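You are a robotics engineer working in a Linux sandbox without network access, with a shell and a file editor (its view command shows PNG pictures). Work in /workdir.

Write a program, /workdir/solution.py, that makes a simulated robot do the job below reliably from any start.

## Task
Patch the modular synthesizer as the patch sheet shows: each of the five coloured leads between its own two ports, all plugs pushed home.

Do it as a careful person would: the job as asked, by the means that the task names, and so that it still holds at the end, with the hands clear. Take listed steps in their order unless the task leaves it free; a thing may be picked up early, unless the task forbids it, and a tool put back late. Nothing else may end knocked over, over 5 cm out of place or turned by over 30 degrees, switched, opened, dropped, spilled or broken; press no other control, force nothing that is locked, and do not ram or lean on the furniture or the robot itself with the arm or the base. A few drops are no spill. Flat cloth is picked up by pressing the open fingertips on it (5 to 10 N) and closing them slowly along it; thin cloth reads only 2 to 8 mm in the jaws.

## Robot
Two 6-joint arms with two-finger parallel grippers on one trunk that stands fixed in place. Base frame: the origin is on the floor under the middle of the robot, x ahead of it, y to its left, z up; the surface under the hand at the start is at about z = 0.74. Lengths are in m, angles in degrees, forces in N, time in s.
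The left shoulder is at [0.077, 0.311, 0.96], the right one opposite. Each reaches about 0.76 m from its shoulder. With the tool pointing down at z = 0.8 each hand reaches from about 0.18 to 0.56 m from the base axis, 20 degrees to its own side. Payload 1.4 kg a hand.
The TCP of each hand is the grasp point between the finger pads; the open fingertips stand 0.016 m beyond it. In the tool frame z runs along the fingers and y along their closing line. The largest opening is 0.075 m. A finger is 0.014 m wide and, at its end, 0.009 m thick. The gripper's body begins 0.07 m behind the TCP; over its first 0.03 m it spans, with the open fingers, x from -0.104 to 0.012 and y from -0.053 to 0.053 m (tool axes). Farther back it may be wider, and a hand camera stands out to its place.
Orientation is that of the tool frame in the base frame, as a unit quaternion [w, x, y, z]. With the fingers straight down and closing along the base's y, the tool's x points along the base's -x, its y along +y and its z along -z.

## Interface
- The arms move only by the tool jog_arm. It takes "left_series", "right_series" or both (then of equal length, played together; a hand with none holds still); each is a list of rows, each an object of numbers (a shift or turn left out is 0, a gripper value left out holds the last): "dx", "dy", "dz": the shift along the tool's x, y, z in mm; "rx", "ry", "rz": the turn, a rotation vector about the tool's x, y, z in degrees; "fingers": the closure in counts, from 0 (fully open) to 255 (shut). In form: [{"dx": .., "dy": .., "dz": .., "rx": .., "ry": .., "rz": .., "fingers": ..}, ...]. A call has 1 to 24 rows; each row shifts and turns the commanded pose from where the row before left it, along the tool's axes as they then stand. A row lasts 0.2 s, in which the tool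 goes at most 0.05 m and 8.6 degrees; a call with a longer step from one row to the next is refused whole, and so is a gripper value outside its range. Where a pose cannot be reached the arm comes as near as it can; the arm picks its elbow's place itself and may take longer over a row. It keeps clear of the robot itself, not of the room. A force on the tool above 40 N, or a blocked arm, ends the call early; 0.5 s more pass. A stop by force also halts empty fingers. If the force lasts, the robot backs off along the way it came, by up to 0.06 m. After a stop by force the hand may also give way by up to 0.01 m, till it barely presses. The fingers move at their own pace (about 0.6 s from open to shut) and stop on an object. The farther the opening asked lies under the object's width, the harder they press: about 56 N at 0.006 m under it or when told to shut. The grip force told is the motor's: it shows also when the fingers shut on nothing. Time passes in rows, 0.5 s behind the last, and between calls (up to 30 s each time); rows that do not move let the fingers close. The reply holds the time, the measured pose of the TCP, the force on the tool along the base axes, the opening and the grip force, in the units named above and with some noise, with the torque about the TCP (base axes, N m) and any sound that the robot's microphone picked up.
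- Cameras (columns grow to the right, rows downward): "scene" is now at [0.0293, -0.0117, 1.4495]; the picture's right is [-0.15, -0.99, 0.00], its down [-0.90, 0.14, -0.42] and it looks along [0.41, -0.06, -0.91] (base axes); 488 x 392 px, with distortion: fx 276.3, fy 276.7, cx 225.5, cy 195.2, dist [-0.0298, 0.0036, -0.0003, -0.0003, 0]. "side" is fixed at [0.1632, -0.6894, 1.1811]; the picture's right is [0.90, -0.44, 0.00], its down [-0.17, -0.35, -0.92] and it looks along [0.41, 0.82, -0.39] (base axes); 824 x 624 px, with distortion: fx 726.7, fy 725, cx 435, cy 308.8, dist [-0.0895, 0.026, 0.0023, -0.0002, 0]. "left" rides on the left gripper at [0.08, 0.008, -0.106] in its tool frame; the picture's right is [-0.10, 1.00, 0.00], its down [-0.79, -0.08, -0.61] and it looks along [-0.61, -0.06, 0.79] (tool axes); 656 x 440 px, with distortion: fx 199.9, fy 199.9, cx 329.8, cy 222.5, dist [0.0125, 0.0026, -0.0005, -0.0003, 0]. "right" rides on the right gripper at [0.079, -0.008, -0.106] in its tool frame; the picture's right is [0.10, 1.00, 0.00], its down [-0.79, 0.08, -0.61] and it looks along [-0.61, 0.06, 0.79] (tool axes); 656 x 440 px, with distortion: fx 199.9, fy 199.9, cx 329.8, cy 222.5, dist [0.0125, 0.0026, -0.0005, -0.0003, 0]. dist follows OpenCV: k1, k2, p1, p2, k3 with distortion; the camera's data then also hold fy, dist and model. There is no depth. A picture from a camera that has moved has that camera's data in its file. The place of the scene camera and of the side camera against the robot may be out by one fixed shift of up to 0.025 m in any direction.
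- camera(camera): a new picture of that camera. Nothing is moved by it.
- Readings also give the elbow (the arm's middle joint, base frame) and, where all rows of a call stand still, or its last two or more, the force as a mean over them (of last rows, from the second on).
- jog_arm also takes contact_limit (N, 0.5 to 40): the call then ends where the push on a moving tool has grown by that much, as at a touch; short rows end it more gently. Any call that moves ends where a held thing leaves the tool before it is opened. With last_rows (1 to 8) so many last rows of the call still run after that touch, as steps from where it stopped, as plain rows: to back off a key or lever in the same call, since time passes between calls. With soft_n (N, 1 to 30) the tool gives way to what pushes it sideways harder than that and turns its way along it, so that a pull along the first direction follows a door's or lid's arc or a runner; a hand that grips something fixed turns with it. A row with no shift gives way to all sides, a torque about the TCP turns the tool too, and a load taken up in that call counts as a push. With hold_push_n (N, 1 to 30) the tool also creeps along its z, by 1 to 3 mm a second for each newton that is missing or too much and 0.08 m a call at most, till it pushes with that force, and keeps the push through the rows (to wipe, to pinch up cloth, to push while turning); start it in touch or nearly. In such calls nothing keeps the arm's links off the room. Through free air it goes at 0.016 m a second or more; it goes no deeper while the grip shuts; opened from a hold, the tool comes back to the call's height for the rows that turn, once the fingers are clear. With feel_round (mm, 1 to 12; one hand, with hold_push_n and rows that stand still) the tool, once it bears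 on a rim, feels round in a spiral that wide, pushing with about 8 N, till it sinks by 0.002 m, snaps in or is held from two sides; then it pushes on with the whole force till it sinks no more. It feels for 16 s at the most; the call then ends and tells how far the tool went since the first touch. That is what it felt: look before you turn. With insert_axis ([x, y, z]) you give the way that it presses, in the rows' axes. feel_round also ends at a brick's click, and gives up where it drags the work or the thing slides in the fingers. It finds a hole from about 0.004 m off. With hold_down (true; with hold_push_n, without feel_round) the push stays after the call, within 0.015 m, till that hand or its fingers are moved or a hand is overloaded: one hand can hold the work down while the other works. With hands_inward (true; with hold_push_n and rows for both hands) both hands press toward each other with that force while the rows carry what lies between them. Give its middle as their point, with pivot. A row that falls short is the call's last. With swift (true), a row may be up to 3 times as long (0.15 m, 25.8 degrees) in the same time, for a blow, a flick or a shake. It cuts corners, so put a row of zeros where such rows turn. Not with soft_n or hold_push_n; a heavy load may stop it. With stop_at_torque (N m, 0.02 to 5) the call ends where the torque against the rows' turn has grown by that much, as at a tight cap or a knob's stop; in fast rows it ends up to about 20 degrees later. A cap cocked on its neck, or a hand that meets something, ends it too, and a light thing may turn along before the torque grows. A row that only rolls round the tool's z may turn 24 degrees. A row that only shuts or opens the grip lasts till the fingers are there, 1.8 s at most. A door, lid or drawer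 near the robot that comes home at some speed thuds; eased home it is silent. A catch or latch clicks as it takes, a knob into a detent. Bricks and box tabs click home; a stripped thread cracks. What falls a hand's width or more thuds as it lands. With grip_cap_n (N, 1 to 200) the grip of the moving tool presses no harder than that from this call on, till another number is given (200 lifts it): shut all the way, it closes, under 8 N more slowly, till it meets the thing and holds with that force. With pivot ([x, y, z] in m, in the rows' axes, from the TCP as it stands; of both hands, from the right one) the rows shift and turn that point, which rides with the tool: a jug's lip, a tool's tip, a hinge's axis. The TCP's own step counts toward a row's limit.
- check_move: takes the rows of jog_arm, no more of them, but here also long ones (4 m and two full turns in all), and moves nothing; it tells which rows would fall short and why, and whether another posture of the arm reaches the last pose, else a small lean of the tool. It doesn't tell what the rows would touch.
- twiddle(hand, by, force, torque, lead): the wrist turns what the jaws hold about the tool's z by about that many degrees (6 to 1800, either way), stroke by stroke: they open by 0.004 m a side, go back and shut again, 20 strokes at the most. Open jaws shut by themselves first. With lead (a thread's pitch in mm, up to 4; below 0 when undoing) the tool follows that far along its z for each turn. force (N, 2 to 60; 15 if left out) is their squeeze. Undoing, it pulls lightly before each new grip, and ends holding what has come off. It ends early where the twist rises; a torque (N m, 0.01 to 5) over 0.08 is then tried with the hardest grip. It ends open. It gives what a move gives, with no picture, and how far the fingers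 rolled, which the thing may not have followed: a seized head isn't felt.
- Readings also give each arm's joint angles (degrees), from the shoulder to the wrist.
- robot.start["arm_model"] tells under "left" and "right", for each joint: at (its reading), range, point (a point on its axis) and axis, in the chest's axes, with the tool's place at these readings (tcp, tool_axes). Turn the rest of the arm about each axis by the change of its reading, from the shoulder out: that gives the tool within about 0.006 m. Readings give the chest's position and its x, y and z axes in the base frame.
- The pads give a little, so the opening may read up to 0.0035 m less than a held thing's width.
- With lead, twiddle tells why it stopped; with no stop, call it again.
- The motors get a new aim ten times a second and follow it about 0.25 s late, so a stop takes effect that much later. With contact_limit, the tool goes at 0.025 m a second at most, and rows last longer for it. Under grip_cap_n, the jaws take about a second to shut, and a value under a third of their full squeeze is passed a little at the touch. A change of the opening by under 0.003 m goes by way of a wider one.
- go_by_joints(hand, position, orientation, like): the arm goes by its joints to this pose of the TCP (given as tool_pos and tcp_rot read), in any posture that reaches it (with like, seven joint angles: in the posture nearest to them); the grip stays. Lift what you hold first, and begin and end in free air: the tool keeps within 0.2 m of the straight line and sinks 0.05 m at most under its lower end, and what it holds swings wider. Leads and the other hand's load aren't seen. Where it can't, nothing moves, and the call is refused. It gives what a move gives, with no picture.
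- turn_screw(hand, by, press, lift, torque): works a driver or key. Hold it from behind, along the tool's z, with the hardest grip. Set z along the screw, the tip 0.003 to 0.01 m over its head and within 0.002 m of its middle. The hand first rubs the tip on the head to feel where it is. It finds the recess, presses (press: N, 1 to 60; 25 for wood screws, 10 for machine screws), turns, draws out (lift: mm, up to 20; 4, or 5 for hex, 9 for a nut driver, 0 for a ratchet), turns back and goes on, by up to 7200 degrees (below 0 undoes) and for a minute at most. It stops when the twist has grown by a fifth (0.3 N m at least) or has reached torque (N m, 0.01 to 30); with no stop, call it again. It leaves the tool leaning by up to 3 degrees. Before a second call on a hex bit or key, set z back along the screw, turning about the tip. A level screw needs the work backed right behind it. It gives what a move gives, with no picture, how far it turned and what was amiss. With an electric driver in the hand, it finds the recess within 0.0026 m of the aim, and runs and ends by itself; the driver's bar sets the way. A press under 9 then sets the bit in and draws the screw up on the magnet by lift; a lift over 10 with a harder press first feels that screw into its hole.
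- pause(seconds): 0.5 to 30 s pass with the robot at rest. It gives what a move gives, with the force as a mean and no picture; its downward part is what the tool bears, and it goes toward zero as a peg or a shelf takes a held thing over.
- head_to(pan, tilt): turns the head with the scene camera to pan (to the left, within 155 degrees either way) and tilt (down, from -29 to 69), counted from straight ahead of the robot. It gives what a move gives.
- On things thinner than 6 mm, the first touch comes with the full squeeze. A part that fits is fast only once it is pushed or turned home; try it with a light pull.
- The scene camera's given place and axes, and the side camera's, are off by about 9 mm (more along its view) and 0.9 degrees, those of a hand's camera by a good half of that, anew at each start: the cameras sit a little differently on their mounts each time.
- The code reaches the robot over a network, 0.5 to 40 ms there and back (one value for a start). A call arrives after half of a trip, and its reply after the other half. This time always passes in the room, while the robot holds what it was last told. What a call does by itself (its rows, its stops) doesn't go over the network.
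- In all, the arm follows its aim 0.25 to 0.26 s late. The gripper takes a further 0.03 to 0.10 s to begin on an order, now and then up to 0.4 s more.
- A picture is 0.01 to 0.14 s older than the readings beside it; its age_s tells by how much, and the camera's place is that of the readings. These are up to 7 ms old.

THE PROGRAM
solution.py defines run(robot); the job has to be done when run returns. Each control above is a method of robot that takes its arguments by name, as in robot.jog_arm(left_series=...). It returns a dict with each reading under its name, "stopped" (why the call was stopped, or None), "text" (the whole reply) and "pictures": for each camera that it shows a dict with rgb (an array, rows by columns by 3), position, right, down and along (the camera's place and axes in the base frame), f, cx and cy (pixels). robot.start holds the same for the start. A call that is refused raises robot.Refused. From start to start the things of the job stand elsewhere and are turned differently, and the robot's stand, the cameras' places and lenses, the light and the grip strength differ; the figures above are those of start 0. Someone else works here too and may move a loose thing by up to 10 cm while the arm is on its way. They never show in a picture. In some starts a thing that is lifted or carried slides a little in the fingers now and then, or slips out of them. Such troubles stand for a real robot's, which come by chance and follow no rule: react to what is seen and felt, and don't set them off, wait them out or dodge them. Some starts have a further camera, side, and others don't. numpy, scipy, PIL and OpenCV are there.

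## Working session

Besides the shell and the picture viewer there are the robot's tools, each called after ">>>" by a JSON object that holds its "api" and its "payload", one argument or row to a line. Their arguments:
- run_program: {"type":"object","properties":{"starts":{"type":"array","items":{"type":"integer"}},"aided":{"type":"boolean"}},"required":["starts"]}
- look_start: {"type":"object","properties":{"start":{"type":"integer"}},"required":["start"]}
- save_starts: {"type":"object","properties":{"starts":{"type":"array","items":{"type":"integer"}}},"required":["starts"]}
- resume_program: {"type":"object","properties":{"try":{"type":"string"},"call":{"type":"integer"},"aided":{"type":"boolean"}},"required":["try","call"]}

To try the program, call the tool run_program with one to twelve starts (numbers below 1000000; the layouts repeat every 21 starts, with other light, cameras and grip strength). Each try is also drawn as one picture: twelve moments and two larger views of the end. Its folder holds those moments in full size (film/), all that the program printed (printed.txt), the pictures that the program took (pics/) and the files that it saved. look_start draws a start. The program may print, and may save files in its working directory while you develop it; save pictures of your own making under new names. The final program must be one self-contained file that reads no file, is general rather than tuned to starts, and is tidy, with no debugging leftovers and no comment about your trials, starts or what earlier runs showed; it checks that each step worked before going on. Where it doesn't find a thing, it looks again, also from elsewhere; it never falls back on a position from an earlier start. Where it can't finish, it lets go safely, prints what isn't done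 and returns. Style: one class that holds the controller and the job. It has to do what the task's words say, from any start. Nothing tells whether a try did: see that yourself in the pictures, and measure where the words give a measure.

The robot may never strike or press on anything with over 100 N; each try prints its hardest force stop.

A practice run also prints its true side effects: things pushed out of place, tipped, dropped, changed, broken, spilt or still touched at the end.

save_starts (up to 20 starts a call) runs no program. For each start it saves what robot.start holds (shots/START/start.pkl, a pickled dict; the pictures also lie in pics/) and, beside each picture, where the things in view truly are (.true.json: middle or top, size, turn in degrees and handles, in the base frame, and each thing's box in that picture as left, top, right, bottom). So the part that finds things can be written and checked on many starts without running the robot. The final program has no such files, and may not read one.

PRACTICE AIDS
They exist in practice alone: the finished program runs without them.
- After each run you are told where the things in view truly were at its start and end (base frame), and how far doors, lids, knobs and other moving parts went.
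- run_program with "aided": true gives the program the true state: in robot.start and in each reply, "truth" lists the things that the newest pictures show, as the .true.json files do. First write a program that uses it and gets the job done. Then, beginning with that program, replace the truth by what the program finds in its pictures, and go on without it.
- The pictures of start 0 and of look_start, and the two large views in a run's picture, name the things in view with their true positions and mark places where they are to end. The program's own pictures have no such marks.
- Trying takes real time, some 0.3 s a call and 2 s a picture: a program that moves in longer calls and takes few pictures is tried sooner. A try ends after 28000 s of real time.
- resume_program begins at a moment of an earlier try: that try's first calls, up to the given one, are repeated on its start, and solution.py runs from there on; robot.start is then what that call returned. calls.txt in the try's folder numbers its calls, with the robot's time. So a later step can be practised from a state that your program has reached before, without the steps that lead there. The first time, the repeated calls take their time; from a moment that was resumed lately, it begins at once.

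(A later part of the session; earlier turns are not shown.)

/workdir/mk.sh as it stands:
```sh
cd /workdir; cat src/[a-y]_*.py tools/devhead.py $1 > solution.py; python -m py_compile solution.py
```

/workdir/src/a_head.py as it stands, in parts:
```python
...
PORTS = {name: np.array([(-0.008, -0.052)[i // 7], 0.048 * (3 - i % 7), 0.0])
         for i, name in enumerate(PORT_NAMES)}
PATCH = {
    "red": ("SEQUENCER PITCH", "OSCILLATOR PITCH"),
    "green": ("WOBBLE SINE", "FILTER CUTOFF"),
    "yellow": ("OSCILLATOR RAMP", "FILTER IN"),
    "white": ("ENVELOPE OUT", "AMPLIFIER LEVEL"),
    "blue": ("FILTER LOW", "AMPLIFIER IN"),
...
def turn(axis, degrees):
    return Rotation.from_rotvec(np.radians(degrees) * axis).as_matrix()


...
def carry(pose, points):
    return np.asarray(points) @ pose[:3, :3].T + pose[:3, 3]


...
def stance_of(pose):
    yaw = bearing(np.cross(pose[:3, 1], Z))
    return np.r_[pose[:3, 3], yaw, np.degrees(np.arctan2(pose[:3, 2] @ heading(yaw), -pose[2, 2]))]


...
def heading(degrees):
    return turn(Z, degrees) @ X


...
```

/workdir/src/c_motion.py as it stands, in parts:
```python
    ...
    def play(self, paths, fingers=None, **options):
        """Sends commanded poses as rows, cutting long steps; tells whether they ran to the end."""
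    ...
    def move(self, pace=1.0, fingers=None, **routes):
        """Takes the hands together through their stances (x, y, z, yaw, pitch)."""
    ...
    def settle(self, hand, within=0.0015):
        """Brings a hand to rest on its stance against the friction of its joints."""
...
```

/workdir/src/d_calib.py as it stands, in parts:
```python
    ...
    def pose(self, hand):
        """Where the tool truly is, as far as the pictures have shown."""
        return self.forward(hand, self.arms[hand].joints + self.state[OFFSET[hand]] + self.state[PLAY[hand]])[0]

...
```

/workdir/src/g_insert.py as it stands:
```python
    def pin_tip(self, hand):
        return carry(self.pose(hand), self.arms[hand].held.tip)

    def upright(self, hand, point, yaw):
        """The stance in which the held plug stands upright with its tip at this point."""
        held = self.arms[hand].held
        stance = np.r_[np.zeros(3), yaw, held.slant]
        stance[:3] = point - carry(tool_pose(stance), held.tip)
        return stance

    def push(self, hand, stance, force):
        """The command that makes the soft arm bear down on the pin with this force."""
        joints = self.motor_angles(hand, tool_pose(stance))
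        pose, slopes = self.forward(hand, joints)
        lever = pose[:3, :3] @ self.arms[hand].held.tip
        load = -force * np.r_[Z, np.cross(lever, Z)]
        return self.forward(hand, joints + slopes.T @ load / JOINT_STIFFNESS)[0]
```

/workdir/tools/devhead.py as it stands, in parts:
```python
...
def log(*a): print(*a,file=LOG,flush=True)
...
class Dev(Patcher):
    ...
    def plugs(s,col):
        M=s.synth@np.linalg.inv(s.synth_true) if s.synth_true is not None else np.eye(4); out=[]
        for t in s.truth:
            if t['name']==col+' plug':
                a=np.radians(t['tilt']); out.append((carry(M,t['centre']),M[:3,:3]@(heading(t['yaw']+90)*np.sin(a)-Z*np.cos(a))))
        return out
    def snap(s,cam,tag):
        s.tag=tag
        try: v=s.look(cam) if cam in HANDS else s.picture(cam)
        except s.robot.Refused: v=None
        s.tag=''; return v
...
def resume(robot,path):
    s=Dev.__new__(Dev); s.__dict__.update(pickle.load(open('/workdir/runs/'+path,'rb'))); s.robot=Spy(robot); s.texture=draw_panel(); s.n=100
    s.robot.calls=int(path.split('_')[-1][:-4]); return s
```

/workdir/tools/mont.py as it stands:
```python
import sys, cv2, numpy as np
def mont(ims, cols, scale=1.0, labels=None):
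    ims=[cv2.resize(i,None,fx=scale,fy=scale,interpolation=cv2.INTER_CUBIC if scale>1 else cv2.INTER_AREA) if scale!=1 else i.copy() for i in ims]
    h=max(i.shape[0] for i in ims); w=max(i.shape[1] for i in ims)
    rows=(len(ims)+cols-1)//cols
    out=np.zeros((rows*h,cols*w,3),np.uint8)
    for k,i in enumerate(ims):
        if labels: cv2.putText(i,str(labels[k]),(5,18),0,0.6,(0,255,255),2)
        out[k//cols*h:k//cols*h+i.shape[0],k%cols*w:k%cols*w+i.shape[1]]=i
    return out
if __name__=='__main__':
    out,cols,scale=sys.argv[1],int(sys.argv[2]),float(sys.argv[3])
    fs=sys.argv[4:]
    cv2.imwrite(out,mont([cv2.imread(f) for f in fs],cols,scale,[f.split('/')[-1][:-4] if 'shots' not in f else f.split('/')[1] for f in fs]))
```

```bash
cd /workdir && cat src/c_motion.py src/d_calib.py src/e_look.py
```

```text
    def __init__(self, robot):
        self.robot = robot
        self.texture = draw_panel()
        self.state = np.zeros(39)
        self.doubt = np.diag(np.r_[SYNTH_SPREAD, ARM_SPREAD, ARM_SPREAD] ** 2)
        self.sounds = []
        self.arms = {}
        for hand in HANDS:
            model = robot.start["arm_model"][hand]
            chest = np.array(robot.start["chest position"])
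            used = [0, 1, 3, 4, 5, 6]
            self.arms[hand] = SimpleNamespace(
                joints=np.radians(model["at"])[used],
                zero=np.radians(model["at"])[used], limits=np.radians(model["range"])[used],
                points=np.array(model["point"])[used] + chest, axes=unit(np.array(model["axis"])[used]),
                tool=frame(np.array(model["tcp"]) + chest,
                           Rotation.from_matrix(np.array(model["tool_axes"]).T).as_matrix()))
        self.take_readings(robot.start)
        for hand, arm in self.arms.items():
            arm.command, arm.stance = arm.read, stance_of(arm.read)
            arm.mount = np.linalg.inv(arm.read) @ make_view(robot.start["pictures"][hand]).pose

    def forward(self, hand, joints):
        """The tool's pose at these joint angles, and its twist per joint."""
        arm = self.arms[hand]
        turns = Rotation.from_rotvec(arm.axes * (joints - arm.zero)[:, None]).as_matrix()
        moved, points, axes = np.eye(4), [], []
        for point, axis, rotation in zip(arm.points, arm.axes, turns):
            points.append(carry(moved, point))
            axes.append(moved[:3, :3] @ axis)
            moved = moved @ frame(point - rotation @ point, rotation)
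        pose = moved @ arm.tool
        return pose, np.vstack([np.cross(axes, pose[:3, 3] - points).T, np.transpose(axes)])

    def inverse(self, hand, pose, joints, error=0.0):
        """Joint angles that come nearest to a pose, and by how much they miss it."""
        arm = self.arms[hand]
        weights = np.r_[1, 1, 1, 0.2, 0.2, 0.2]
        low, high = arm.limits.T + error + np.radians([[1, 1, 15, 1, 1, 1], [-1] * 6])
        for _ in range(40):
            reached, slopes = self.forward(hand, joints)
            miss = weights * twist_between(reached, pose)
            if np.linalg.norm(miss) < 2e-5:
                break
            slopes = slopes * weights[:, None]
            step = np.linalg.solve(slopes.T @ slopes + 1e-5 * np.eye(6), slopes.T @ miss)
            joints = np.clip(joints + step * min(1, 0.35 / abs(step).max()), low, high)
        return joints, np.linalg.norm(miss)

    def take_readings(self, reply):
        for hand, arm in self.arms.items():
            w, x, y, z = reply[hand + "_tcp_rot"]
            arm.read = frame(reply[hand + "_tool_pos"], Rotation.from_quat([x, y, z, w]).as_matrix())
            told = np.radians(reply[hand + "_joint angles"])[[0, 1, 3, 4, 5, 6]]
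            joints = self.inverse(hand, arm.read, told)[0]
            self.forget_play(hand, joints - arm.joints)
            arm.joints = joints
            arm.width = reply[hand + "_width"]
            arm.force = np.array(reply[hand + "_force"])
        self.sounds += [line for line in reply["text"].splitlines() if line.startswith("heard")]

    def play(self, paths, fingers=None, **options):
        """Sends commanded poses as rows, cutting long steps; tells whether they ran to the end."""
        series = {hand: [] for hand in paths}
        for poses in zip(*paths.values()):
            twists = [twist_between(self.arms[hand].command, pose) for hand, pose in zip(paths, poses)]
            cuts = int(np.linalg.norm(np.reshape(twists, (-1, 2, 3)) / [[0.047], [0.142]], axis=2).max()) + 1
            for hand, twist in zip(paths, twists):
                arm = self.arms[hand]
                for _ in range(cuts):
                    pose = nudge(arm.command, twist / cuts)
                    step = np.linalg.inv(arm.command) @ pose
                    values = np.r_[1000 * step[:3, 3], Rotation.from_matrix(step[:3, :3]).as_rotvec(degrees=True)]
                    row = dict(zip(("dx", "dy", "dz", "rx", "ry", "rz"), map(float, values)))
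                    series[hand].append(row if fingers is None else {**row, "fingers": fingers})
                    arm.command = pose
        for first in range(0, max(map(len, series.values())), 24):
            reply = self.robot.jog_arm(**{hand + "_series": rows[first:first + 24]
                                          for hand, rows in series.items()}, **options)
            self.take_readings(reply)
            if reply["stopped"] or "out of reach" in reply["text"]:
                for hand in paths:
                    self.arms[hand].command = self.arms[hand].read
                return False
        return True

    def motor_angles(self, hand, pose):
        """The joint readings at which the tool truly has this pose."""
        arm = self.arms[hand]
        error = self.state[OFFSET[hand]] + self.state[PLAY[hand]]
        return self.inverse(hand, pose, arm.joints + error, error)[0] - error

    def move(self, pace=1.0, fingers=None, **routes):
        """Takes the hands together through their stances (x, y, z, yaw, pitch)."""
        corners = np.array([np.vstack([self.arms[hand].stance, route]) for hand, route in routes.items()])
        paths = {hand: [] for hand in routes}
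        for start, end in zip(corners.swapaxes(0, 1), corners.swapaxes(0, 1)[1:]):
            span = end - start
            rows = max(np.linalg.norm(span[:, :3], axis=1).max() / 0.04,
                       np.linalg.norm(span[:, 3:], axis=1).max() / 7.5)
            for share in np.linspace(0, 1, int(rows / pace) + 2)[1:]:
                for hand, stance in zip(routes, start + share * span):
                    paths[hand].append(self.forward(hand, self.motor_angles(hand, tool_pose(stance)))[0])
        done = self.play(paths, fingers)
        for hand, route in zip(routes, corners):
            self.arms[hand].stance = route[-1] if done else stance_of(self.pose(hand))
        return done

    def settle(self, hand, within=0.0015):
        """Brings a hand to rest on its stance against the friction of its joints."""
        arm = self.arms[hand]
        goal = tool_pose(arm.stance)
        for _ in range(4):
            miss = twist_between(self.pose(hand), goal)
            if np.linalg.norm(miss[:3]) < within:
                break
            slopes = self.forward(hand, arm.joints)[1] * np.r_[1, 1, 1, 0.1, 0.1, 0.1][:, None]
            needed = np.linalg.solve(slopes.T @ slopes + 1e-3 * np.eye(6), slopes.T @ np.r_[miss[:3], 0.1 * miss[3:]])
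            lead = self.inverse(hand, arm.command, arm.joints)[0] - arm.joints
            way = np.sign(needed)
            push = np.where(abs(needed) > 0.0007, way * np.maximum(way * lead, 0.6 * FRICTION_LAG), 0.5 * lead)
            self.play({hand: [self.forward(hand, arm.joints + needed + push)[0]]})

    def grip(self, hand, fingers):
        self.play({hand: [self.arms[hand].command]}, fingers)

    @property
    def synth(self):
        return frame([*self.state[:2], PANEL_Z], turn(Z, np.degrees(self.state[2])))

    def pose(self, hand):
        """Where the tool truly is, as far as the pictures have shown."""
        return self.forward(hand, self.arms[hand].joints + self.state[OFFSET[hand]] + self.state[PLAY[hand]])[0]

    def mount(self, hand):
        return nudge(self.arms[hand].mount, self.state[MOUNT[hand]])

    def forget_play(self, hand, travel):
        """The farther a joint has turned, the less is known of where it lies in its play."""
        kept = np.ones(len(self.state))
        kept[PLAY[hand]] = np.exp(-abs(travel) / 0.03)
        self.state *= kept
        self.doubt *= np.outer(kept, kept)
        self.doubt[PLAY[hand], PLAY[hand]] += np.diag((1 - kept[PLAY[hand]] ** 2) * PLAY_SPREAD ** 2)

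    def forget_synth(self, pose):
        self.state[SYNTH] = *pose[:2, 3], np.radians(bearing(pose[:3, 0]))
        self.doubt[SYNTH], self.doubt[:, SYNTH] = 0, 0
        self.doubt[SYNTH, SYNTH] = np.diag(SYNTH_SPREAD ** 2)

    def learn(self, misses, parts):
        """A Kalman step on misses (in standard deviations) that depend on these parts of the state."""
        before = self.state.copy()
        for _ in range(3):
            now = misses()
            slopes = np.zeros((len(now), len(before)))
            for k in np.r_[parts]:
                self.state[k] += 1e-5
                slopes[:, k] = (misses() - now) / 1e-5
                self.state[k] -= 1e-5
            gain = np.linalg.solve(slopes @ self.doubt @ slopes.T + np.eye(len(now)), slopes @ self.doubt).T
            self.state = before + gain @ (slopes @ (self.state - before) - now)
        step = self.state - before
        surprise = step @ np.linalg.solve(self.doubt + 1e-14 * np.eye(len(step)), step)
        self.doubt = self.doubt - gain @ slopes @ self.doubt
        self.doubt = (self.doubt + self.doubt.T) / 2
        return surprise

    def learn_from_panel(self, hand, view, marks):
        def misses():
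            pixels = project(view, carry(self.synth, marks.points), self.pose(hand) @ self.mount(hand))
            return ((pixels - marks.pixels) * marks.scores[:, None] ** 2).ravel() / 0.2
        return self.learn(misses, (SYNTH, OFFSET[hand], PLAY[hand], MOUNT[hand]))

    def learn_from_fingertips(self, hand, view, pixels):
        self.learn(lambda: (project(view, FINGERTIPS, self.mount(hand)) - pixels).ravel() / 0.5, (MOUNT[hand],))

    def find_fingertips(self, views):
        """Where the two open fingertips show: they alone are dark in every view."""
        grey = np.max([view.grey / np.median(view.grey) for view in views], axis=0)
        cx, cy = views[0].lens[:2, 2].astype(int)
        top, left, zoom = cy - 70, cx - 100, 4
        grey = cv2.resize(grey[top:cy + 40, left:cx + 100], None, fx=zoom, fy=zoom, interpolation=cv2.INTER_CUBIC)
        dark, light = np.percentile(grey[-30 * zoom:], 15), np.median(grey[:50 * zoom])
        _, labels = cv2.connectedComponents((grey < 0.55 * dark + 0.45 * light).astype(np.uint8))
        tips = []
        for first in (0, 100 * zoom):
            half = labels[:, first:first + 100 * zoom]
            counts = np.bincount(half[-1], minlength=2)
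            rows, columns = np.nonzero(half == 1 + counts[1:].argmax())
            if not len(rows):
                return None
            apex = np.array([first + columns[rows < rows.min() + 2 * zoom].mean(), rows.min()])
            tips.append((apex + 0.5) / zoom - 0.5 + (left, top))
        return np.array(tips)

    def picture(self, camera):
        reply = self.robot.camera(camera=camera)
        return make_view(reply["pictures"][camera])

    def place_view(self, hand, view, reach=14):
        """Gives a hand's view its true pose, learning from the panel where that shows."""
        view.pose = self.pose(hand) @ self.mount(hand)
        view.marks = self.register(view, reach)
        if view.marks:
            view.surprise = self.learn_from_panel(hand, view, view.marks)
            view.pose = self.pose(hand) @ self.mount(hand)
        return view

    def look(self, hand):
        return self.place_view(hand, self.picture(hand))

    def prepare(self):
        """Parks the arms, finds the synthesizer and learns how arms and cameras truly stand."""
        for hand, arm in self.arms.items():
            arm.stance = sided(hand, PARK)
            arm.command = tool_pose(arm.stance)
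            x, y, z, w = map(float, Rotation.from_matrix(arm.command[:3, :3]).as_quat())
            self.take_readings(self.robot.go_by_joints(
                hand=hand, position=list(map(float, arm.stance[:3])), orientation=[w, x, y, z]))
        self.robot.head_to(pan=0, tilt=58)
        self.forget_synth(self.find_synth(self.picture("scene"))[0])
        views = {hand: [make_view(self.robot.start["pictures"][hand])] for hand in HANDS}
        for stance in SURVEY:
            self.move(**{hand: sided(hand, stance) for hand in HANDS})
            for hand in HANDS:
                views[hand].append(self.place_view(hand, self.picture(hand), 36))
        for hand in HANDS:
            self.learn_from_fingertips(hand, views[hand][0], self.find_fingertips(views[hand]))
        self.move(**{hand: sided(hand, PARK) for hand in HANDS})
```

```bash
cd /workdir && cat src/f_plug.py src/g_insert.py tools/devhead.py tools/off.py
```

```text
    def seek_plugs(self, view, colour, middles, axes, most=2):
        """The best separate matches, as (score, middle, axis), among these middles and axes."""
        colours = blur(edge_colours(view), 0.6)
        gy, gx = np.gradient(colours, axis=(0, 1))
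        field = np.dstack([(gx * gx - gy * gy).sum(2), 2 * (gx * gy).sum(2)])
        field = blur(field / ((gx * gx + gy * gy).sum(2, keepdims=True) + 0.02 ** 2), 0.6)
        dye = tint(view, colour)
        middles = middles[sample(dye, project(view, middles)) > 0.4]
        inner = np.array([-11, -5, 3, 9, -21, -29, -36, 19, 33])[:, None] / 1000
        shares = np.array([1, 1, 1, 1, 0.5, 0.5, 0.5, -0.5, -0.5]) / 5.5
        weights = OUTLINE[:, 3] / OUTLINE[:, 3].sum()
        found = []
        for axis in axes:
            fill = sample(dye, project(view, middles[:, None] + inner * axis)) @ shares
            likely = np.nonzero(fill > 0.35)[0]
            if not len(likely):
                continue
            pixels, normals = outline(view, middles[likely], axis[None])
            nx, ny = normals[..., 0], normals[..., 1]
            edges = (sample(field, pixels) * np.stack([nx * nx - ny * ny, 2 * nx * ny], -1)).sum(-1) @ weights
            scores = edges * (0.4 + 0.6 * fill[likely])
            found += [(scores[k], middles[likely[k]], axis) for k in np.argsort(-scores)[:40]]
        best = []
        for match in sorted(found, key=lambda match: -match[0]):
            sight = unit(match[1] - view.pose[:3, 3])
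            if len(best) < most and all(np.linalg.norm(np.cross(other[1] - match[1], sight)) > 0.011 for other in best):
                best.append(match)
        return best

    def trace_edges(self, view, colours, dye, plug, reach):
        """The edge nearest to each point of a plug's outline: place, direction and trust."""
        pixels, normals = outline(view, plug[:3, 3], plug[:3, 2])
        steps = np.arange(-6, 6.1, 0.5)
        lines = pixels[:, None] + steps[:, None] * normals[:, None]
        along = (normals[:, ::-1] * (1, -1) * np.where(OUTLINE[:, 2:3], 0.5, 1.5))[:, None]
        profiles = sum(sample(colours, lines + k * along) for k in (-1, 0, 1)) / 3
        slopes = np.linalg.norm(np.gradient(profiles, 0.5, axis=1), axis=2)
        dyed = sample(dye, lines - 1.5 * normals[:, None])
        merits = np.sqrt(slopes) * np.exp(-0.5 * (steps / reach) ** 2) * np.where(OUTLINE[:, 4:], dyed + 0.05, 1)
        merits[(slopes < np.roll(slopes, 1, 1)) | (slopes < np.roll(slopes, -1, 1)) | (abs(steps) > 5.6)] = 0
        rows, at = np.arange(len(pixels)), merits.argmax(1).clip(1, len(steps) - 2)
        a, b, c = (slopes[rows, at + k] for k in (-1, 0, 1))
        shift = steps[at] + 0.25 * (a - c) / np.minimum(a - 2 * b + c, -1e-9)
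        trust = b / (b + 0.04) * np.where(OUTLINE[:, 4], dyed[rows, at], 0.7) * (merits[rows, at] > 0)
        return pixels + shift.clip(-6, 6)[:, None] * normals, normals, trust

    def fit_plug(self, views, colour, guess, spread):
        """Fits a plug's outline in these views; gives its pose and each view's share of agreeing edges.

        The spread tells how far the guess may be off: along its own x, y and z, and about its x and y.
        """
        images = [(edge_colours(view), tint(view, colour)) for view in views]
        spread, x = np.r_[spread, 1e-9], np.zeros(6 + len(views))

        def posed(x):
            return guess @ nudge(np.eye(4), x[:6] * spread)

        def gaps(x):
            plug = posed(x)
            return np.array([((outline(view, plug[:3, 3], plug[:3, 2])[0] - places) * normals).sum(1) + 0.25 * swell
                             for view, swell, (places, normals, _) in zip(views, x[6:], edges)])
        for reach, slack in ((3, 2), (2, 1.2), (1.5, 0.8), (1, 0.5), (1, 0.5)):
            edges = [self.trace_edges(view, *image, posed(x), reach) for view, image in zip(views, images)]
            trust = np.array([edge[2] for edge in edges])
            slopes = np.stack([(gaps(x + 0.01 * d) - gaps(x)).ravel() * 100 for d in np.eye(len(x))], axis=1)
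            for _ in range(3):
                now = gaps(x)
                agree = trust / (1 + (now / slack) ** 2) ** 2
                weighted = slopes.T * agree.ravel() / 0.3 ** 2
                x -= np.linalg.solve(weighted @ slopes + np.eye(len(x)), weighted @ now.ravel() + x)
        self.debug = (edges, agree)
        return posed(x), agree @ OUTLINE[:, 3] / OUTLINE[:, 3].sum()

    def table_colour(self, view):
        spots = sample(view.rgb, project(view, grid(np.arange(0.3, 0.45, 0.01), np.arange(-0.2, 0.2, 0.01), TABLE_Z)))
        spots = spots.reshape(-1, 3)
        shade = spots.mean(axis=1)
        return np.median(spots[shade > 0.6 * np.percentile(shade, 80)], axis=0)

    def pin_tip(self, hand):
        return carry(self.pose(hand), self.arms[hand].held.tip)

    def upright(self, hand, point, yaw):
        """The stance in which the held plug stands upright with its tip at this point."""
        held = self.arms[hand].held
        stance = np.r_[np.zeros(3), yaw, held.slant]
        stance[:3] = point - carry(tool_pose(stance), held.tip)
        return stance

    def push(self, hand, stance, force):
        """The command that makes the soft arm bear down on the pin with this force."""
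        joints = self.motor_angles(hand, tool_pose(stance))
        pose, slopes = self.forward(hand, joints)
        lever = pose[:3, :3] @ self.arms[hand].held.tip
        load = -force * np.r_[Z, np.cross(lever, Z)]
        return self.forward(hand, joints + slopes.T @ load / JOINT_STIFFNESS)[0]

import pickle
np.set_printoptions(precision=4,suppress=True,linewidth=200)
LOG=open('log.txt','w')
def log(*a): print(*a,file=LOG,flush=True)
class Spy:
    def __init__(s,robot): s.r=robot; s.start=robot.start; s.Refused=robot.Refused; s.calls=0; s.time=0; s.most=2; s.cut=130
    def __getattr__(s,n):
        f=getattr(s.r,n)
        def g(**k):
            r=f(**k); s.calls+=1; s.last=r; s.time=r.get('time',s.time)
            if r.get('stopped'):
                log('  STOP',s.calls,r['stopped'][:150]); s.stops=s.__dict__.get('stops',0)+1
                if s.stops>=s.most: raise SystemError('stops')
            if n!='camera':
              for l in r['text'].split('\n'):
                if l and not l.startswith(('time','left_','right_','chest','head ','stops so','truth','stopped in')) and 'joints allow' not in l: log('  >',s.calls,l[:s.cut])
            return r
        return g
class Dev(Patcher):
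    n=0; tag=''; truth=None; synth_true=None
    def picture(s,cam):
        v=Patcher.picture(s,cam); r=s.robot.last; P=dict(r['pictures'][cam]); s.truth=P['truth']=r.get('truth')
        for t in s.truth or []:
            if t['name']=='modular synthesizer': s.synth_true=frame([*t['centre'][:2],PANEL_Z],turn(Z,t['yaw']+90))
        s.name=f"{s.n:03d}_{cam}_{s.tag or s.robot.calls}"; s.n+=1; P['synth_true']=s.synth_true; P['call']=s.robot.calls; s.P=P
        cv2.imwrite(s.name+'.png',P['rgb'][...,::-1]); s.dump(); return v
    def dump(s):
        P={k:v for k,v in s.P.items() if k!='rgb'}; P['ctl']=s.ctl(); pickle.dump(P,open(s.name+'.pkl','wb'))
    def ctl(s): return {k:v for k,v in s.__dict__.items() if k not in('robot','texture','P','truth')}
    def place_view(s,h,v,*a):
        T0=np.linalg.inv(s.synth)@s.pose(h); v=Patcher.place_view(s,h,v,*a); t=twist_between(T0,np.linalg.inv(s.synth)@s.pose(h))
        log('  look',s.name,(len(v.marks.points),round(v.surprise,1),(t[:3]*1000).round(1)) if v.marks else None); s.dump(); return v
    def plugs(s,col):
        M=s.synth@np.linalg.inv(s.synth_true) if s.synth_true is not None else np.eye(4); out=[]
        for t in s.truth:
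            if t['name']==col+' plug':
                a=np.radians(t['tilt']); out.append((carry(M,t['centre']),M[:3,:3]@(heading(t['yaw']+90)*np.sin(a)-Z*np.cos(a))))
        return out
    def snap(s,cam,tag):
        s.tag=tag
        try: v=s.look(cam) if cam in HANDS else s.picture(cam)
        except s.robot.Refused: v=None
        s.tag=''; return v
    def mark(s,tag): log('==',tag,'call',s.robot.calls,'t',s.robot.time,[(h,s.arms[h].width,s.arms[h].force) for h in HANDS]); pickle.dump(s.ctl(),open(f'ctl_{s.robot.calls}.pkl','wb'))
    def settle(s,h,*a):
        e=lambda: ((s.pose(h)[:3,3]-s.arms[h].stance[:3])*1000).round(1); a0=e(); c=s.robot.calls; Patcher.settle(s,h,*a); log('  settle',h,a0,'->',e(),s.robot.calls-c)
def resume(robot,path):
    s=Dev.__new__(Dev); s.__dict__.update(pickle.load(open('/workdir/runs/'+path,'rb'))); s.robot=Spy(robot); s.texture=draw_panel(); s.n=100
    s.robot.calls=int(path.split('_')[-1][:-4]); return s
import sys,glob,pickle,json,time,numpy as np,cv2
sys.path.insert(0,'/workdir/tools')
from mont import mont
np.set_printoptions(precision=4,suppress=True,linewidth=200)
exec(''.join(open(f).read() for f in sorted(glob.glob('/workdir/src/[a-y]_*.py'))))
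def loadv(name):
    P=pickle.load(open(name+'.pkl','rb')); P['rgb']=cv2.imread(name+'.png')[...,::-1].copy(); v=make_view(P); v.P=P; return v
def bare():
    s=Patcher.__new__(Patcher); s.texture=draw_panel(); return s
def show(rgb,g=0.7): return np.ascontiguousarray((255*rgb.clip(0,1)**g).astype(np.uint8)[...,::-1])
def fmt(t): return f"{(t[:3]*1000).round(1)} {np.degrees(t[3:]).round(2)}"
class Rb: pass
def fresh(start):
    r=Rb(); r.start=pickle.load(open(f'/workdir/shots/{start}/start.pkl','rb')); return Patcher(r)
def runviews(d):
    """views of a run with poses from the stored controller state"""
    out=[]; tb={}
    for f in sorted(glob.glob(d+'/[0-9]*.pkl')):
        v=loadv(f[:-4]); v.name=f.split('/')[-1][:-4]; v.cam=v.name.split('_')[1]; s=bare(); s.__dict__.update(v.P['ctl']); v.s=s
        if v.cam in HANDS:
            v.pose=s.pose(v.cam)@s.mount(v.cam)
            if v.cam not in tb: tb[v.cam]=s.table_colour(v)
            v.table=tb[v.cam]
        out.append(v)
    return out
def truth(v,col):
    st=v.P['synth_true']; M=v.s.synth@np.linalg.inv(st) if st is not None else np.eye(4)
    return [(carry(M,t['centre']),M[:3,:3]@heading(t['yaw']+90),t['tilt']) for t in v.P['truth'] or [] if t['name']==col+' plug']
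def crop(v,plug,agree=None,edges=None,r=36,z=4):
    px,n=outline(v,plug[:3,3],plug[:3,2]); c=np.round(project(v,plug[:3,3])).astype(int)
    im=cv2.copyMakeBorder(show(v.rgb),200,200,200,200,0)[c[1]+200-r-12:c[1]+200+r+12,c[0]+200-r:c[0]+200+r]
    if im.shape[:2]!=(2*r+24,2*r): return np.zeros(((2*r+24)*z,2*r*z,3),np.uint8)
    im=cv2.resize(im,None,fx=z,fy=z,interpolation=cv2.INTER_CUBIC)
    for k,p in enumerate(px):
        q=((p-c+(r,r+12)+.5)*z-.5).round().astype(int); cv2.circle(im,tuple(map(int,q)),1,(0,255,0) if agree is None or agree[k]>.25 else (255,0,255),-1)
    return im[::-1,::-1].copy()
```

```bash
cd /workdir && cat e5.py e6.py; cat /tmp/t1.py
```

```text
def inhand(s,h,col):
    T=np.linalg.inv(s.pose(h)); c,a=min(s.plugs(col),key=lambda p:np.linalg.norm(carry(T,p[0]))); tilt=np.degrees(np.arccos(-a[2])); c=carry(T,c)
    log('inhand',h,(c*1000).round(1),'tilt',round(tilt),'pitch',stance_of(s.pose(h))[4].round(1)); return c
def hold(s,h,c,slant): s.arms[h].held=SimpleNamespace(slant=slant,tip=c+.0255*turn(Y,slant)@Z)
def attempt(s,h,hole,yaw,err,col,full=True):
    a=s.arms[h]; aim=hole+err; tip=lambda: ((s.pin_tip(h)-hole)*1000@turn(Z,yaw)).round(1)
    s.move(pace=.5,**{h:s.upright(h,aim+.005*Z,yaw)}); s.snap(h,'hover'); s.settle(h,.001); log('hover',tip())
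    s.move(pace=.15,**{h:s.upright(h,aim-.009*Z,yaw)}); log('down',tip())
    for R in (.003,.0045,.006,.0075,.009,.0105):
        if tip()[2]<-3: break
        s.move(**{h:[s.upright(h,aim-.009*Z+(R+.0015*t/360)*heading(t),yaw) for t in range(0,360,45)]}); log('spiral',R,tip(),a.force)
    else: return False
    here=s.pin_tip(h); n=len(s.sounds)
    for F in (3,6,10,14,18,22):
        here[2]=s.pin_tip(h)[2]; a.stance=s.upright(h,here,yaw); s.play({h:[s.push(h,a.stance,F)]}); log('press',F,tip(),a.force)
        if len(s.sounds)>n: break
    a.stance=stance_of(s.pose(h)); s.play({h:[s.push(h,a.stance,0)]}); s.snap(h,'home'); inhand(s,h,col); log('home',tip(),s.plugs(col)); return True
def pull(s,h):
    a=s.arms[h]; st=stance_of(s.pose(h)); z=st[2]
    for F in (4,7,10,13,16,19):
        s.play({h:[s.push(h,st,-F)]}); log('pull',F,((s.pose(h)[2,3]-z)*1000).round(1),a.force)
        if s.pose(h)[2,3]-z>.012: break
    a.stance=st+[0,0,.04,0,0]; s.move(**{h:a.stance})
def run(robot):
    s=resume(robot,'019_start1/ctl_60.pkl'); col='red'; L,R=[carry(s.synth,PORTS[n]) for n in PATCH[col]]
    s.snap('left','a'); cl=inhand(s,'left',col); s.snap('right','a'); cr=inhand(s,'right',col); hold(s,'left',cl,60); hold(s,'right',cr,64)
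    s.move(pace=.6,left=s.upright('left',L+.04*Z,-30),right=s.upright('right',L+[-.02,-.2,.05],45)); s.snap('right','watch'); s.snap('side','watch')
    for err,dt in(([0,0],0),([.004,0],0),([0,.004],0),([0,0],7),([0,0],-7)):
        log('--- try',err,dt); tipc=s.arms['left'].held.tip; s.arms['left'].held.slant=60+dt
        ok=attempt(s,'left',L,-30,turn(Z,-30)@np.r_[err,0],col); s.mark('in')
        if ok: pull(s,'left')
        else: s.move(left=s.upright('left',L+.03*Z,-30))
        s.snap('left','out'); cl=inhand(s,'left',col); hold(s,'left',cl,60); L=carry(s.synth,PORTS[PATCH[col][0]]); log('synth',s.state[:3])

def hang(s,col): return min(s.plugs(col),key=lambda p:p[0][2])
def take(s,h,col,guess,pit):
    g=SIDE[h]; yaw=-50*g
    s.move(**{h:[[*(guess-.11*heading(-75*g)),-75*g,pit]]},fingers=40)
    for k in range(3):
        r=s.robot.camera(camera=h); log(r['time'] if 'time' in r else '',min([t['centre'] for t in r['truth'] if t['name']==col+' plug'],key=lambda c:c[2])); s.robot.pause(seconds=1.7)
    s.snap(h,'far'); c,a=hang(s,col); log('hang',c,np.degrees(np.arccos(-a[2])).round())
    t=c-.011*heading(yaw)+.007*Z
    s.move(**{h:[[*(t-.05*heading(yaw)),yaw,pit]]}); s.snap(h,'near'); c,a=hang(s,col); log('hang',c)
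    t=c-.011*heading(yaw)+.007*Z
    s.move(pace=.5,**{h:[[*t,yaw,pit]]}); s.snap(h,'round'); s.settle(h); log('hang',hang(s,col)[0]); s.grip(h,SHUT); s.mark('took'); assert s.arms[h].width>.005
def run(robot):
    s=Dev(Spy(robot)); s.prepare(); s.mark('prepared'); s.snap('scene','all')
    ctr=np.round(s.synth_true[:2,3],3) if s.synth_true is not None else 0
    import os; col=list(PATCH)[int(os.getcwd().split('start')[-1])%5] if 'start' in os.getcwd() else list(PATCH)[int(abs(robot.start['left_tool_pos'][0])*1e4)%5]
    log(col,os.getcwd())
    c,a=s.plugs(col)[0]; A='left' if c[1]>0 else 'right'; B=OTHER[A]; yaw=bearing(a)
    s.move(**{A:[[.36,c[1],.95,yaw/2,15]]}); s.snap(A,'high')
    s.move(**{A:[[*(c-.01*a)[:2],.83,yaw,20]]},fingers=AJAR); s.snap(A,'over')
    c,a=min(s.plugs(col),key=lambda p:np.linalg.norm(p[0]-c)); p=(c-.004*a)[:2]
    s.move(**{A:[[*p,.775,yaw,20]]}); s.settle(A); s.snap(A,'low'); s.move(pace=.3,**{A:[[*p,.751,yaw,20]]}); s.grip(A,SHUT); s.mark('picked')
    s.move(pace=.6,**{A:[[*p,.80,yaw,20],[p[0]-.02,p[1],1.0,yaw/2,50],[.40,p[1],1.17,-20*SIDE[A],75],sided(A,(.40,0,1.19,-35,75))]}); s.mark('hung')
    take(s,B,col,np.array([.385,0,.86]),60)
    s.move(pace=.6,**{A:sided(A,[(.42,.06,1.17,-10,60),(.46,.12,1.14,20,40),(.46,.11,1.05,35,18)]),B:sided(B,[(.35,.04,.90,-52,50),(.34,.07,1.0,-55,28),(.34,.07,1.08,-55,10)])})
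    s.snap('side','swapped'); s.grip(A,40); s.move(**{A:sided(A,[(.44,.19,1.06,15,25),(.34,.17,.95,-20,50)])}); s.mark('let go')
    take(s,A,col,np.array([.43,.02*SIDE[A],.85]),57); s.snap('side','took2')
    s.move(pace=.6,**{A:sided(A,[(.38,.07,.89,-52,58),(.39,.08,.89,-38,60)]),B:sided(B,[(.37,.09,1.05,-50,25),(.39,.08,.89,-38,60)])})
    for c in HANDS: s.snap(c,'both')
    s.mark('both')
    s.move(**{h:sided(h,(.39,.07,.96,-45,55)) for h in HANDS})
    for c in HANDS: s.snap(c,'both2')
    s.mark('both2')
exec(open('/workdir/tools/off.py').read())
ims=[]
for k,col in enumerate(PATCH):
    V=runviews(f'runs/024_start{k}'); s=bare()
    for v in V:
        if v.name.endswith('far'): grp=[]
        if v.name.endswith(('far','near','round')):
            tr=min(truth(v,col),key=lambda p:p[0][2])[0]; t0=time.time()
            mid=tr+np.array([.01,-.012,.008]); sight=unit((mid-v.pose[:3,3])*[1,1,0]); ac=np.cross(sight,Z)
            g=np.arange(-.07,.07,.0012); pts=np.concatenate([(mid+g[:,None,None]*ac+g[None,:,None]*Z+d*sight).reshape(-1,3) for d in(-.04,-.02,0,.02,.04)])
            m=s.seek_plugs(v,col,pts,[turn(sight,a)@-Z for a in range(-24,25,8)])
            if not m: print(v.name,'none'); continue
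            P,q=s.fit_plug([v],col,plug_pose(m[0][1],m[0][2],sight),[.03,.005,.005,.2,.07]); grp.append((v,P))
            print(col,v.name,[round(float(x[0]),2) for x in m],q.round(2),((P[:3,3]-tr)*1000@np.c_[sight,ac,Z]).round(1),round(time.time()-t0,1),end=' ')
            if col=='white' or v.name.endswith('near') and len(ims)%2: pass
            if col in('white','yellow'): ims.append(crop(v,P,s.debug[1][0]))
            if len(grp)>1:
                P,q=s.fit_plug([g[0] for g in grp],col,P,[.02,.005,.005,.1,.1]); print('joint',q.round(2),((P[:3,3]-tr)*1000@np.c_[sight,ac,Z]).round(1),np.degrees(np.arccos(-P[2,2])).round(1),min(truth(v,col),key=lambda p:p[0][2])[2],end='')
            print()
cv2.imwrite('v/a.png',mont(ims,6))
```

View /workdir/v/a.png

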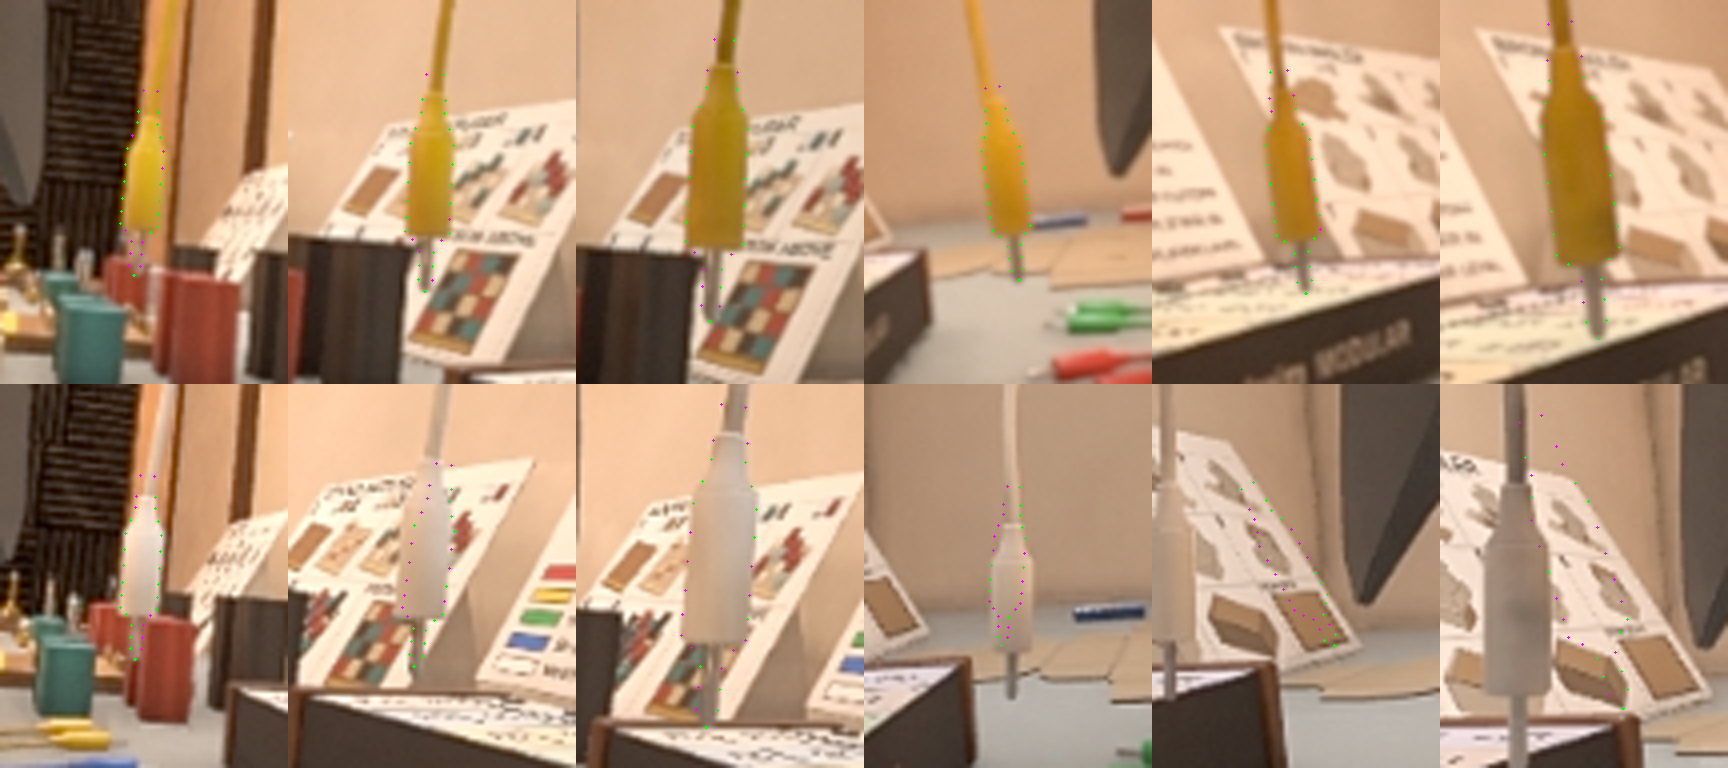

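View /workdir/start0/pics/000_scene.png

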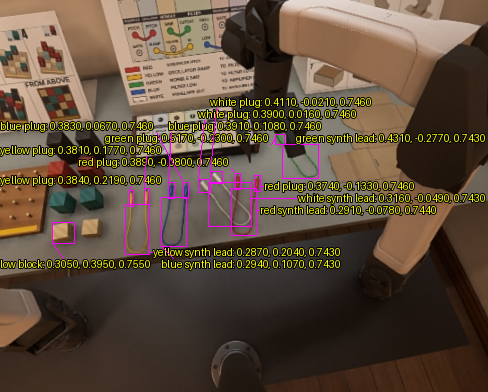

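```bash
cd /workdir && ls runs/024_start3 && cat tools/mont.py && nproc && free -g && ls start0/pics && cat e7.py | head -30
```

```text
000_scene_4.pkl
000_scene_4.png
001_left_6.pkl
001_left_6.png
002_right_7.pkl
002_right_7.png
003_left_9.pkl
003_left_9.png
004_right_10.pkl
004_right_10.png
005_left_12.pkl
005_left_12.png
006_right_13.pkl
006_right_13.png
007_scene_all.pkl
007_scene_all.png
008_left_high.pkl
008_left_high.png
009_left_over.pkl
009_left_over.png
010_left_low.pkl
010_left_low.png
011_right_far.pkl
011_right_far.png
012_right_near.pkl
012_right_near.png
013_right_round.pkl
013_right_round.png
014_side_swapped.pkl
014_side_swapped.png
015_left_far.pkl
015_left_far.png
016_left_near.pkl
016_left_near.png
017_left_round.pkl
017_left_round.png
018_side_took2.pkl
018_side_took2.png
019_left_both.pkl
019_left_both.png
020_right_both.pkl
020_right_both.png
021_left_both2.pkl
021_left_both2.png
022_right_both2.pkl
022_right_both2.png
calls.txt
ctl_14.pkl
ctl_27.pkl
ctl_29.pkl
ctl_44.pkl
ctl_49.pkl
ctl_66.pkl
ctl_70.pkl
ctl_73.pkl
film
film.png
log.txt
pics
printed.txt
solution.py
import sys, cv2, numpy as np
def mont(ims, cols, scale=1.0, labels=None):
    ims=[cv2.resize(i,None,fx=scale,fy=scale,interpolation=cv2.INTER_CUBIC if scale>1 else cv2.INTER_AREA) if scale!=1 else i.copy() for i in ims]
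    h=max(i.shape[0] for i in ims); w=max(i.shape[1] for i in ims)
    rows=(len(ims)+cols-1)//cols
    out=np.zeros((rows*h,cols*w,3),np.uint8)
    for k,i in enumerate(ims):
        if labels: cv2.putText(i,str(labels[k]),(5,18),0,0.6,(0,255,255),2)
        out[k//cols*h:k//cols*h+i.shape[0],k%cols*w:k%cols*w+i.shape[1]]=i
    return out
if __name__=='__main__':
    out,cols,scale=sys.argv[1],int(sys.argv[2]),float(sys.argv[3])
    fs=sys.argv[4:]
    cv2.imwrite(out,mont([cv2.imread(f) for f in fs],cols,scale,[f.split('/')[-1][:-4] if 'shots' not in f else f.split('/')[1] for f in fs]))
2
               total        used        free      shared  buff/cache   available
Mem:               3           0           3           0           0           3
Swap:              0           0           0
000_left.json
000_left.png
000_right.json
000_right.png
000_scene.json
000_scene.png
000_side.json
000_side.png

import time
def run(robot):
    s=resume(robot,'022_start3/'+[f for f in sorted(__import__('os').listdir('/workdir/runs/022_start3')) if f.startswith('ctl_2')][-1]); s.robot.cut=600
    for k in range(7):
        P=[]
        for j in range(3):
            r=robot.camera(camera='scene'); P.append(min([t['centre'] for t in r['truth'] if t['name']=='white plug'],key=lambda c:c[2])[:2]); time.sleep(.25)
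        log(robot.pause(seconds=3.5)['time'],P)
    h='right'; a=s.arms[h]
    for st in ((.33,.06,.86,-75,60),(.30,.03,.86,-20,60),(.36,.1,.88,-50,60)):
        s.move(right=sided(h,st)); log(st,(twist_between(a.read,a.command)*1000).round())
```

```bash
cd /workdir && cat > e8.py <<'EOF'
def inhand(s,h,col):
    T=np.linalg.inv(s.pose(h)); c,a=min(s.plugs(col),key=lambda p:np.linalg.norm(carry(T,p[0]))); tilt=np.degrees(np.arccos(-a[2])); c=carry(T,c)
    log('inhand',h,(c*1000).round(1),'tilt',round(tilt),'pitch',stance_of(s.pose(h))[4].round(1)); return c
def hold(s,h,c,slant): s.arms[h].held=SimpleNamespace(slant=slant,tip=c+.0255*turn(Y,slant)@Z)
def attempt(s,h,hole,yaw,err,col,F0):
    a=s.arms[h]; aim=hole+err; tip=lambda: ((s.pin_tip(h)-hole)*1000@turn(Z,yaw)).round(1)
    s.move(pace=.3,**{h:s.upright(h,aim+.004*Z,yaw)}); s.settle(h,.001); log('hover',tip())
    s.play({h:[s.push(h,s.upright(h,aim+z*Z,yaw),F) for z,F in((.002,0),(0,0),(0,F0/2),(0,F0))]}); log('down',tip())
    for R in (.001,.002,.003,.004,.005,.006,.007,.008,.009):
        if tip()[2]<-3.5: break
        s.play({h:[s.push(h,s.upright(h,aim+(R+.001*t/360)*heading(t),yaw),F0) for t in range(0,360,45)]}); log('sp',R*1000,tip())
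    else: return False
    here=s.pin_tip(h); n=len(s.sounds)
    for F in (5,9,13,17,21):
        here[2]=s.pin_tip(h)[2]; a.stance=s.upright(h,here,yaw); s.play({h:[s.push(h,a.stance,F)]}); log('pr',F,tip())
        if len(s.sounds)>n: break
    a.stance=stance_of(s.pose(h)); s.play({h:[s.push(h,a.stance,0)]}); log('home',tip()); return True
def pull(s,h):
    a=s.arms[h]; st=stance_of(s.pose(h)); z=st[2]
    for F in (4,7,10,13,16,19):
        s.play({h:[s.push(h,st,-F)]})
        if s.pose(h)[2,3]-z>.012: break
    log('pull',F); a.stance=st+[0,0,.04,0,0]; s.move(**{h:a.stance})
def run(robot):
    s=resume(robot,'019_start1/ctl_60.pkl'); col='red'; L,R=[carry(s.synth,PORTS[n]) for n in PATCH[col]]
    s.snap('left','a'); cl=inhand(s,'left',col); s.snap('right','a'); cr=inhand(s,'right',col); hold(s,'left',cl,60); hold(s,'right',cr,64)
    s.move(pace=.6,left=s.upright('left',L+.04*Z,-30),right=s.upright('right',L+[-.02,-.2,.05],55))
    for err,F0 in(([0,0],2.5),([.003,0],2.5),([0,.003],2.5),([-.003,0],2.5),([0,-.003],2.5),([.003,0],1.5),([-.003,0],1.5)):
        s.move(pace=.6,left=s.upright('left',L+.028*Z,-30)); s.snap('left','hover'); s.snap('right','watch'); cl=inhand(s,'left',col); hold(s,'left',cl,60); L=carry(s.synth,PORTS[PATCH[col][0]])
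        log('--- try',err,F0)
        ok=attempt(s,'left',L,-30,turn(Z,-30)@np.r_[err,0],col,F0)
        if ok: pull(s,'left')
        else: s.move(left=s.upright('left',L+.03*Z,-30))
EOF
sh mk.sh e8.py
```

```text
(no output)
```

>>> {"api": "resume_program", "payload": {
  "try": "019_start1",
  "call": 60,
  "aided": true
}}

```text
start 1: the program crashed; ended at 205 s after 127 calls; force stops 0; side effects: ms red lead a is still touched; ms red lead b is still touched; picture: runs/025_start1/film.png
truly, at the start (base frame, m): red synth lead middle [0.304, -0.059, 0.743]; red plug middle [0.4, -0.043, 0.746], turned -93.0 degrees; red plug middle [0.398, -0.085, 0.746], turned -93.0 degrees; yellow synth lead middle [0.39, 0.304, 0.743]; yellow plug middle [0.488, 0.304, 0.746], turned -103.0 degrees; yellow plug middle [0.479, 0.263, 0.746], turned -103.0 degrees; green synth lead middle [0.453, -0.21, 0.743]; green plug middle [0.551, -0.203, 0.746], turned -98.0 degrees; green plug middle [0.545, -0.245, 0.746], turned -98.0 degrees; blue synth lead middle [0.302, 0.119, 0.743]; blue plug middle [0.395, 0.149, 0.746], turned -84.0 degrees; blue plug middle [0.399, 0.108, 0.746], turned -84.0 degrees; white synth lead middle [0.279, 0.039, 0.743]; white plug middle [0.371, 0.073, 0.746], turned -82.0 degrees; white plug middle [0.377, 0.031, 0.746], turned -82.0 degrees; low block middle [0.305, 0.368, 0.755], turned -94.0 degrees
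truly, at the end (base frame, m): red synth lead middle [0.553, 0.096, 0.901]; red plug middle [0.516, -0.01, 0.865], turned 100.0 degrees; red plug middle [0.538, 0.191, 0.806], turned 150.0 degrees; yellow synth lead middle [0.39, 0.304, 0.743]; yellow plug middle [0.488, 0.304, 0.746], turned -103.0 degrees; yellow plug middle [0.479, 0.263, 0.746], turned -103.0 degrees; green synth lead middle [0.453, -0.21, 0.743]; green plug middle [0.551, -0.203, 0.746], turned -98.0 degrees; green plug middle [0.545, -0.245, 0.746], turned -98.0 degrees; blue synth lead middle [0.302, 0.119, 0.743]; blue plug middle [0.395, 0.149, 0.746], turned -84.0 degrees; blue plug middle [0.399, 0.108, 0.746], turned -84.0 degrees; white synth lead middle [0.279, 0.039, 0.743]; white plug middle [0.371, 0.073, 0.746], turned -82.0 degrees; white plug middle [0.377, 0.031, 0.746], turned -82.0 degrees; modular synthesizer middle [0.556, 0.048, 0.766], turned -86.0 degrees
Traceback (most recent call last):
  File "solution.py", line 716, in run
    ok=attempt(s,'left',L,-30,turn(Z,-30)@np.r_[err,0],col,F0)
  File "solution.py", line 700, in attempt
    here[2]=s.pin_tip(h)[2]; a.stance=s.upright(h,here,yaw); s.play({h:[s.push(h,a.stance,F)]}); log('pr',F,tip())
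                                                             ~~~~~~^^^^^^^^^^^^^^^^^^^^^^^^^^^^
  File "solution.py", line 386, in play
    reply = self.robot.jog_arm(**{hand + "_series": rows[first:first + 24]
  File "solution.py", line 649, in g
    if s.stops>=s.most: raise SystemError('stops')
                        ^^^^^^^^^^^^^^^^^^^^^^^^^^
SystemError: stops
```

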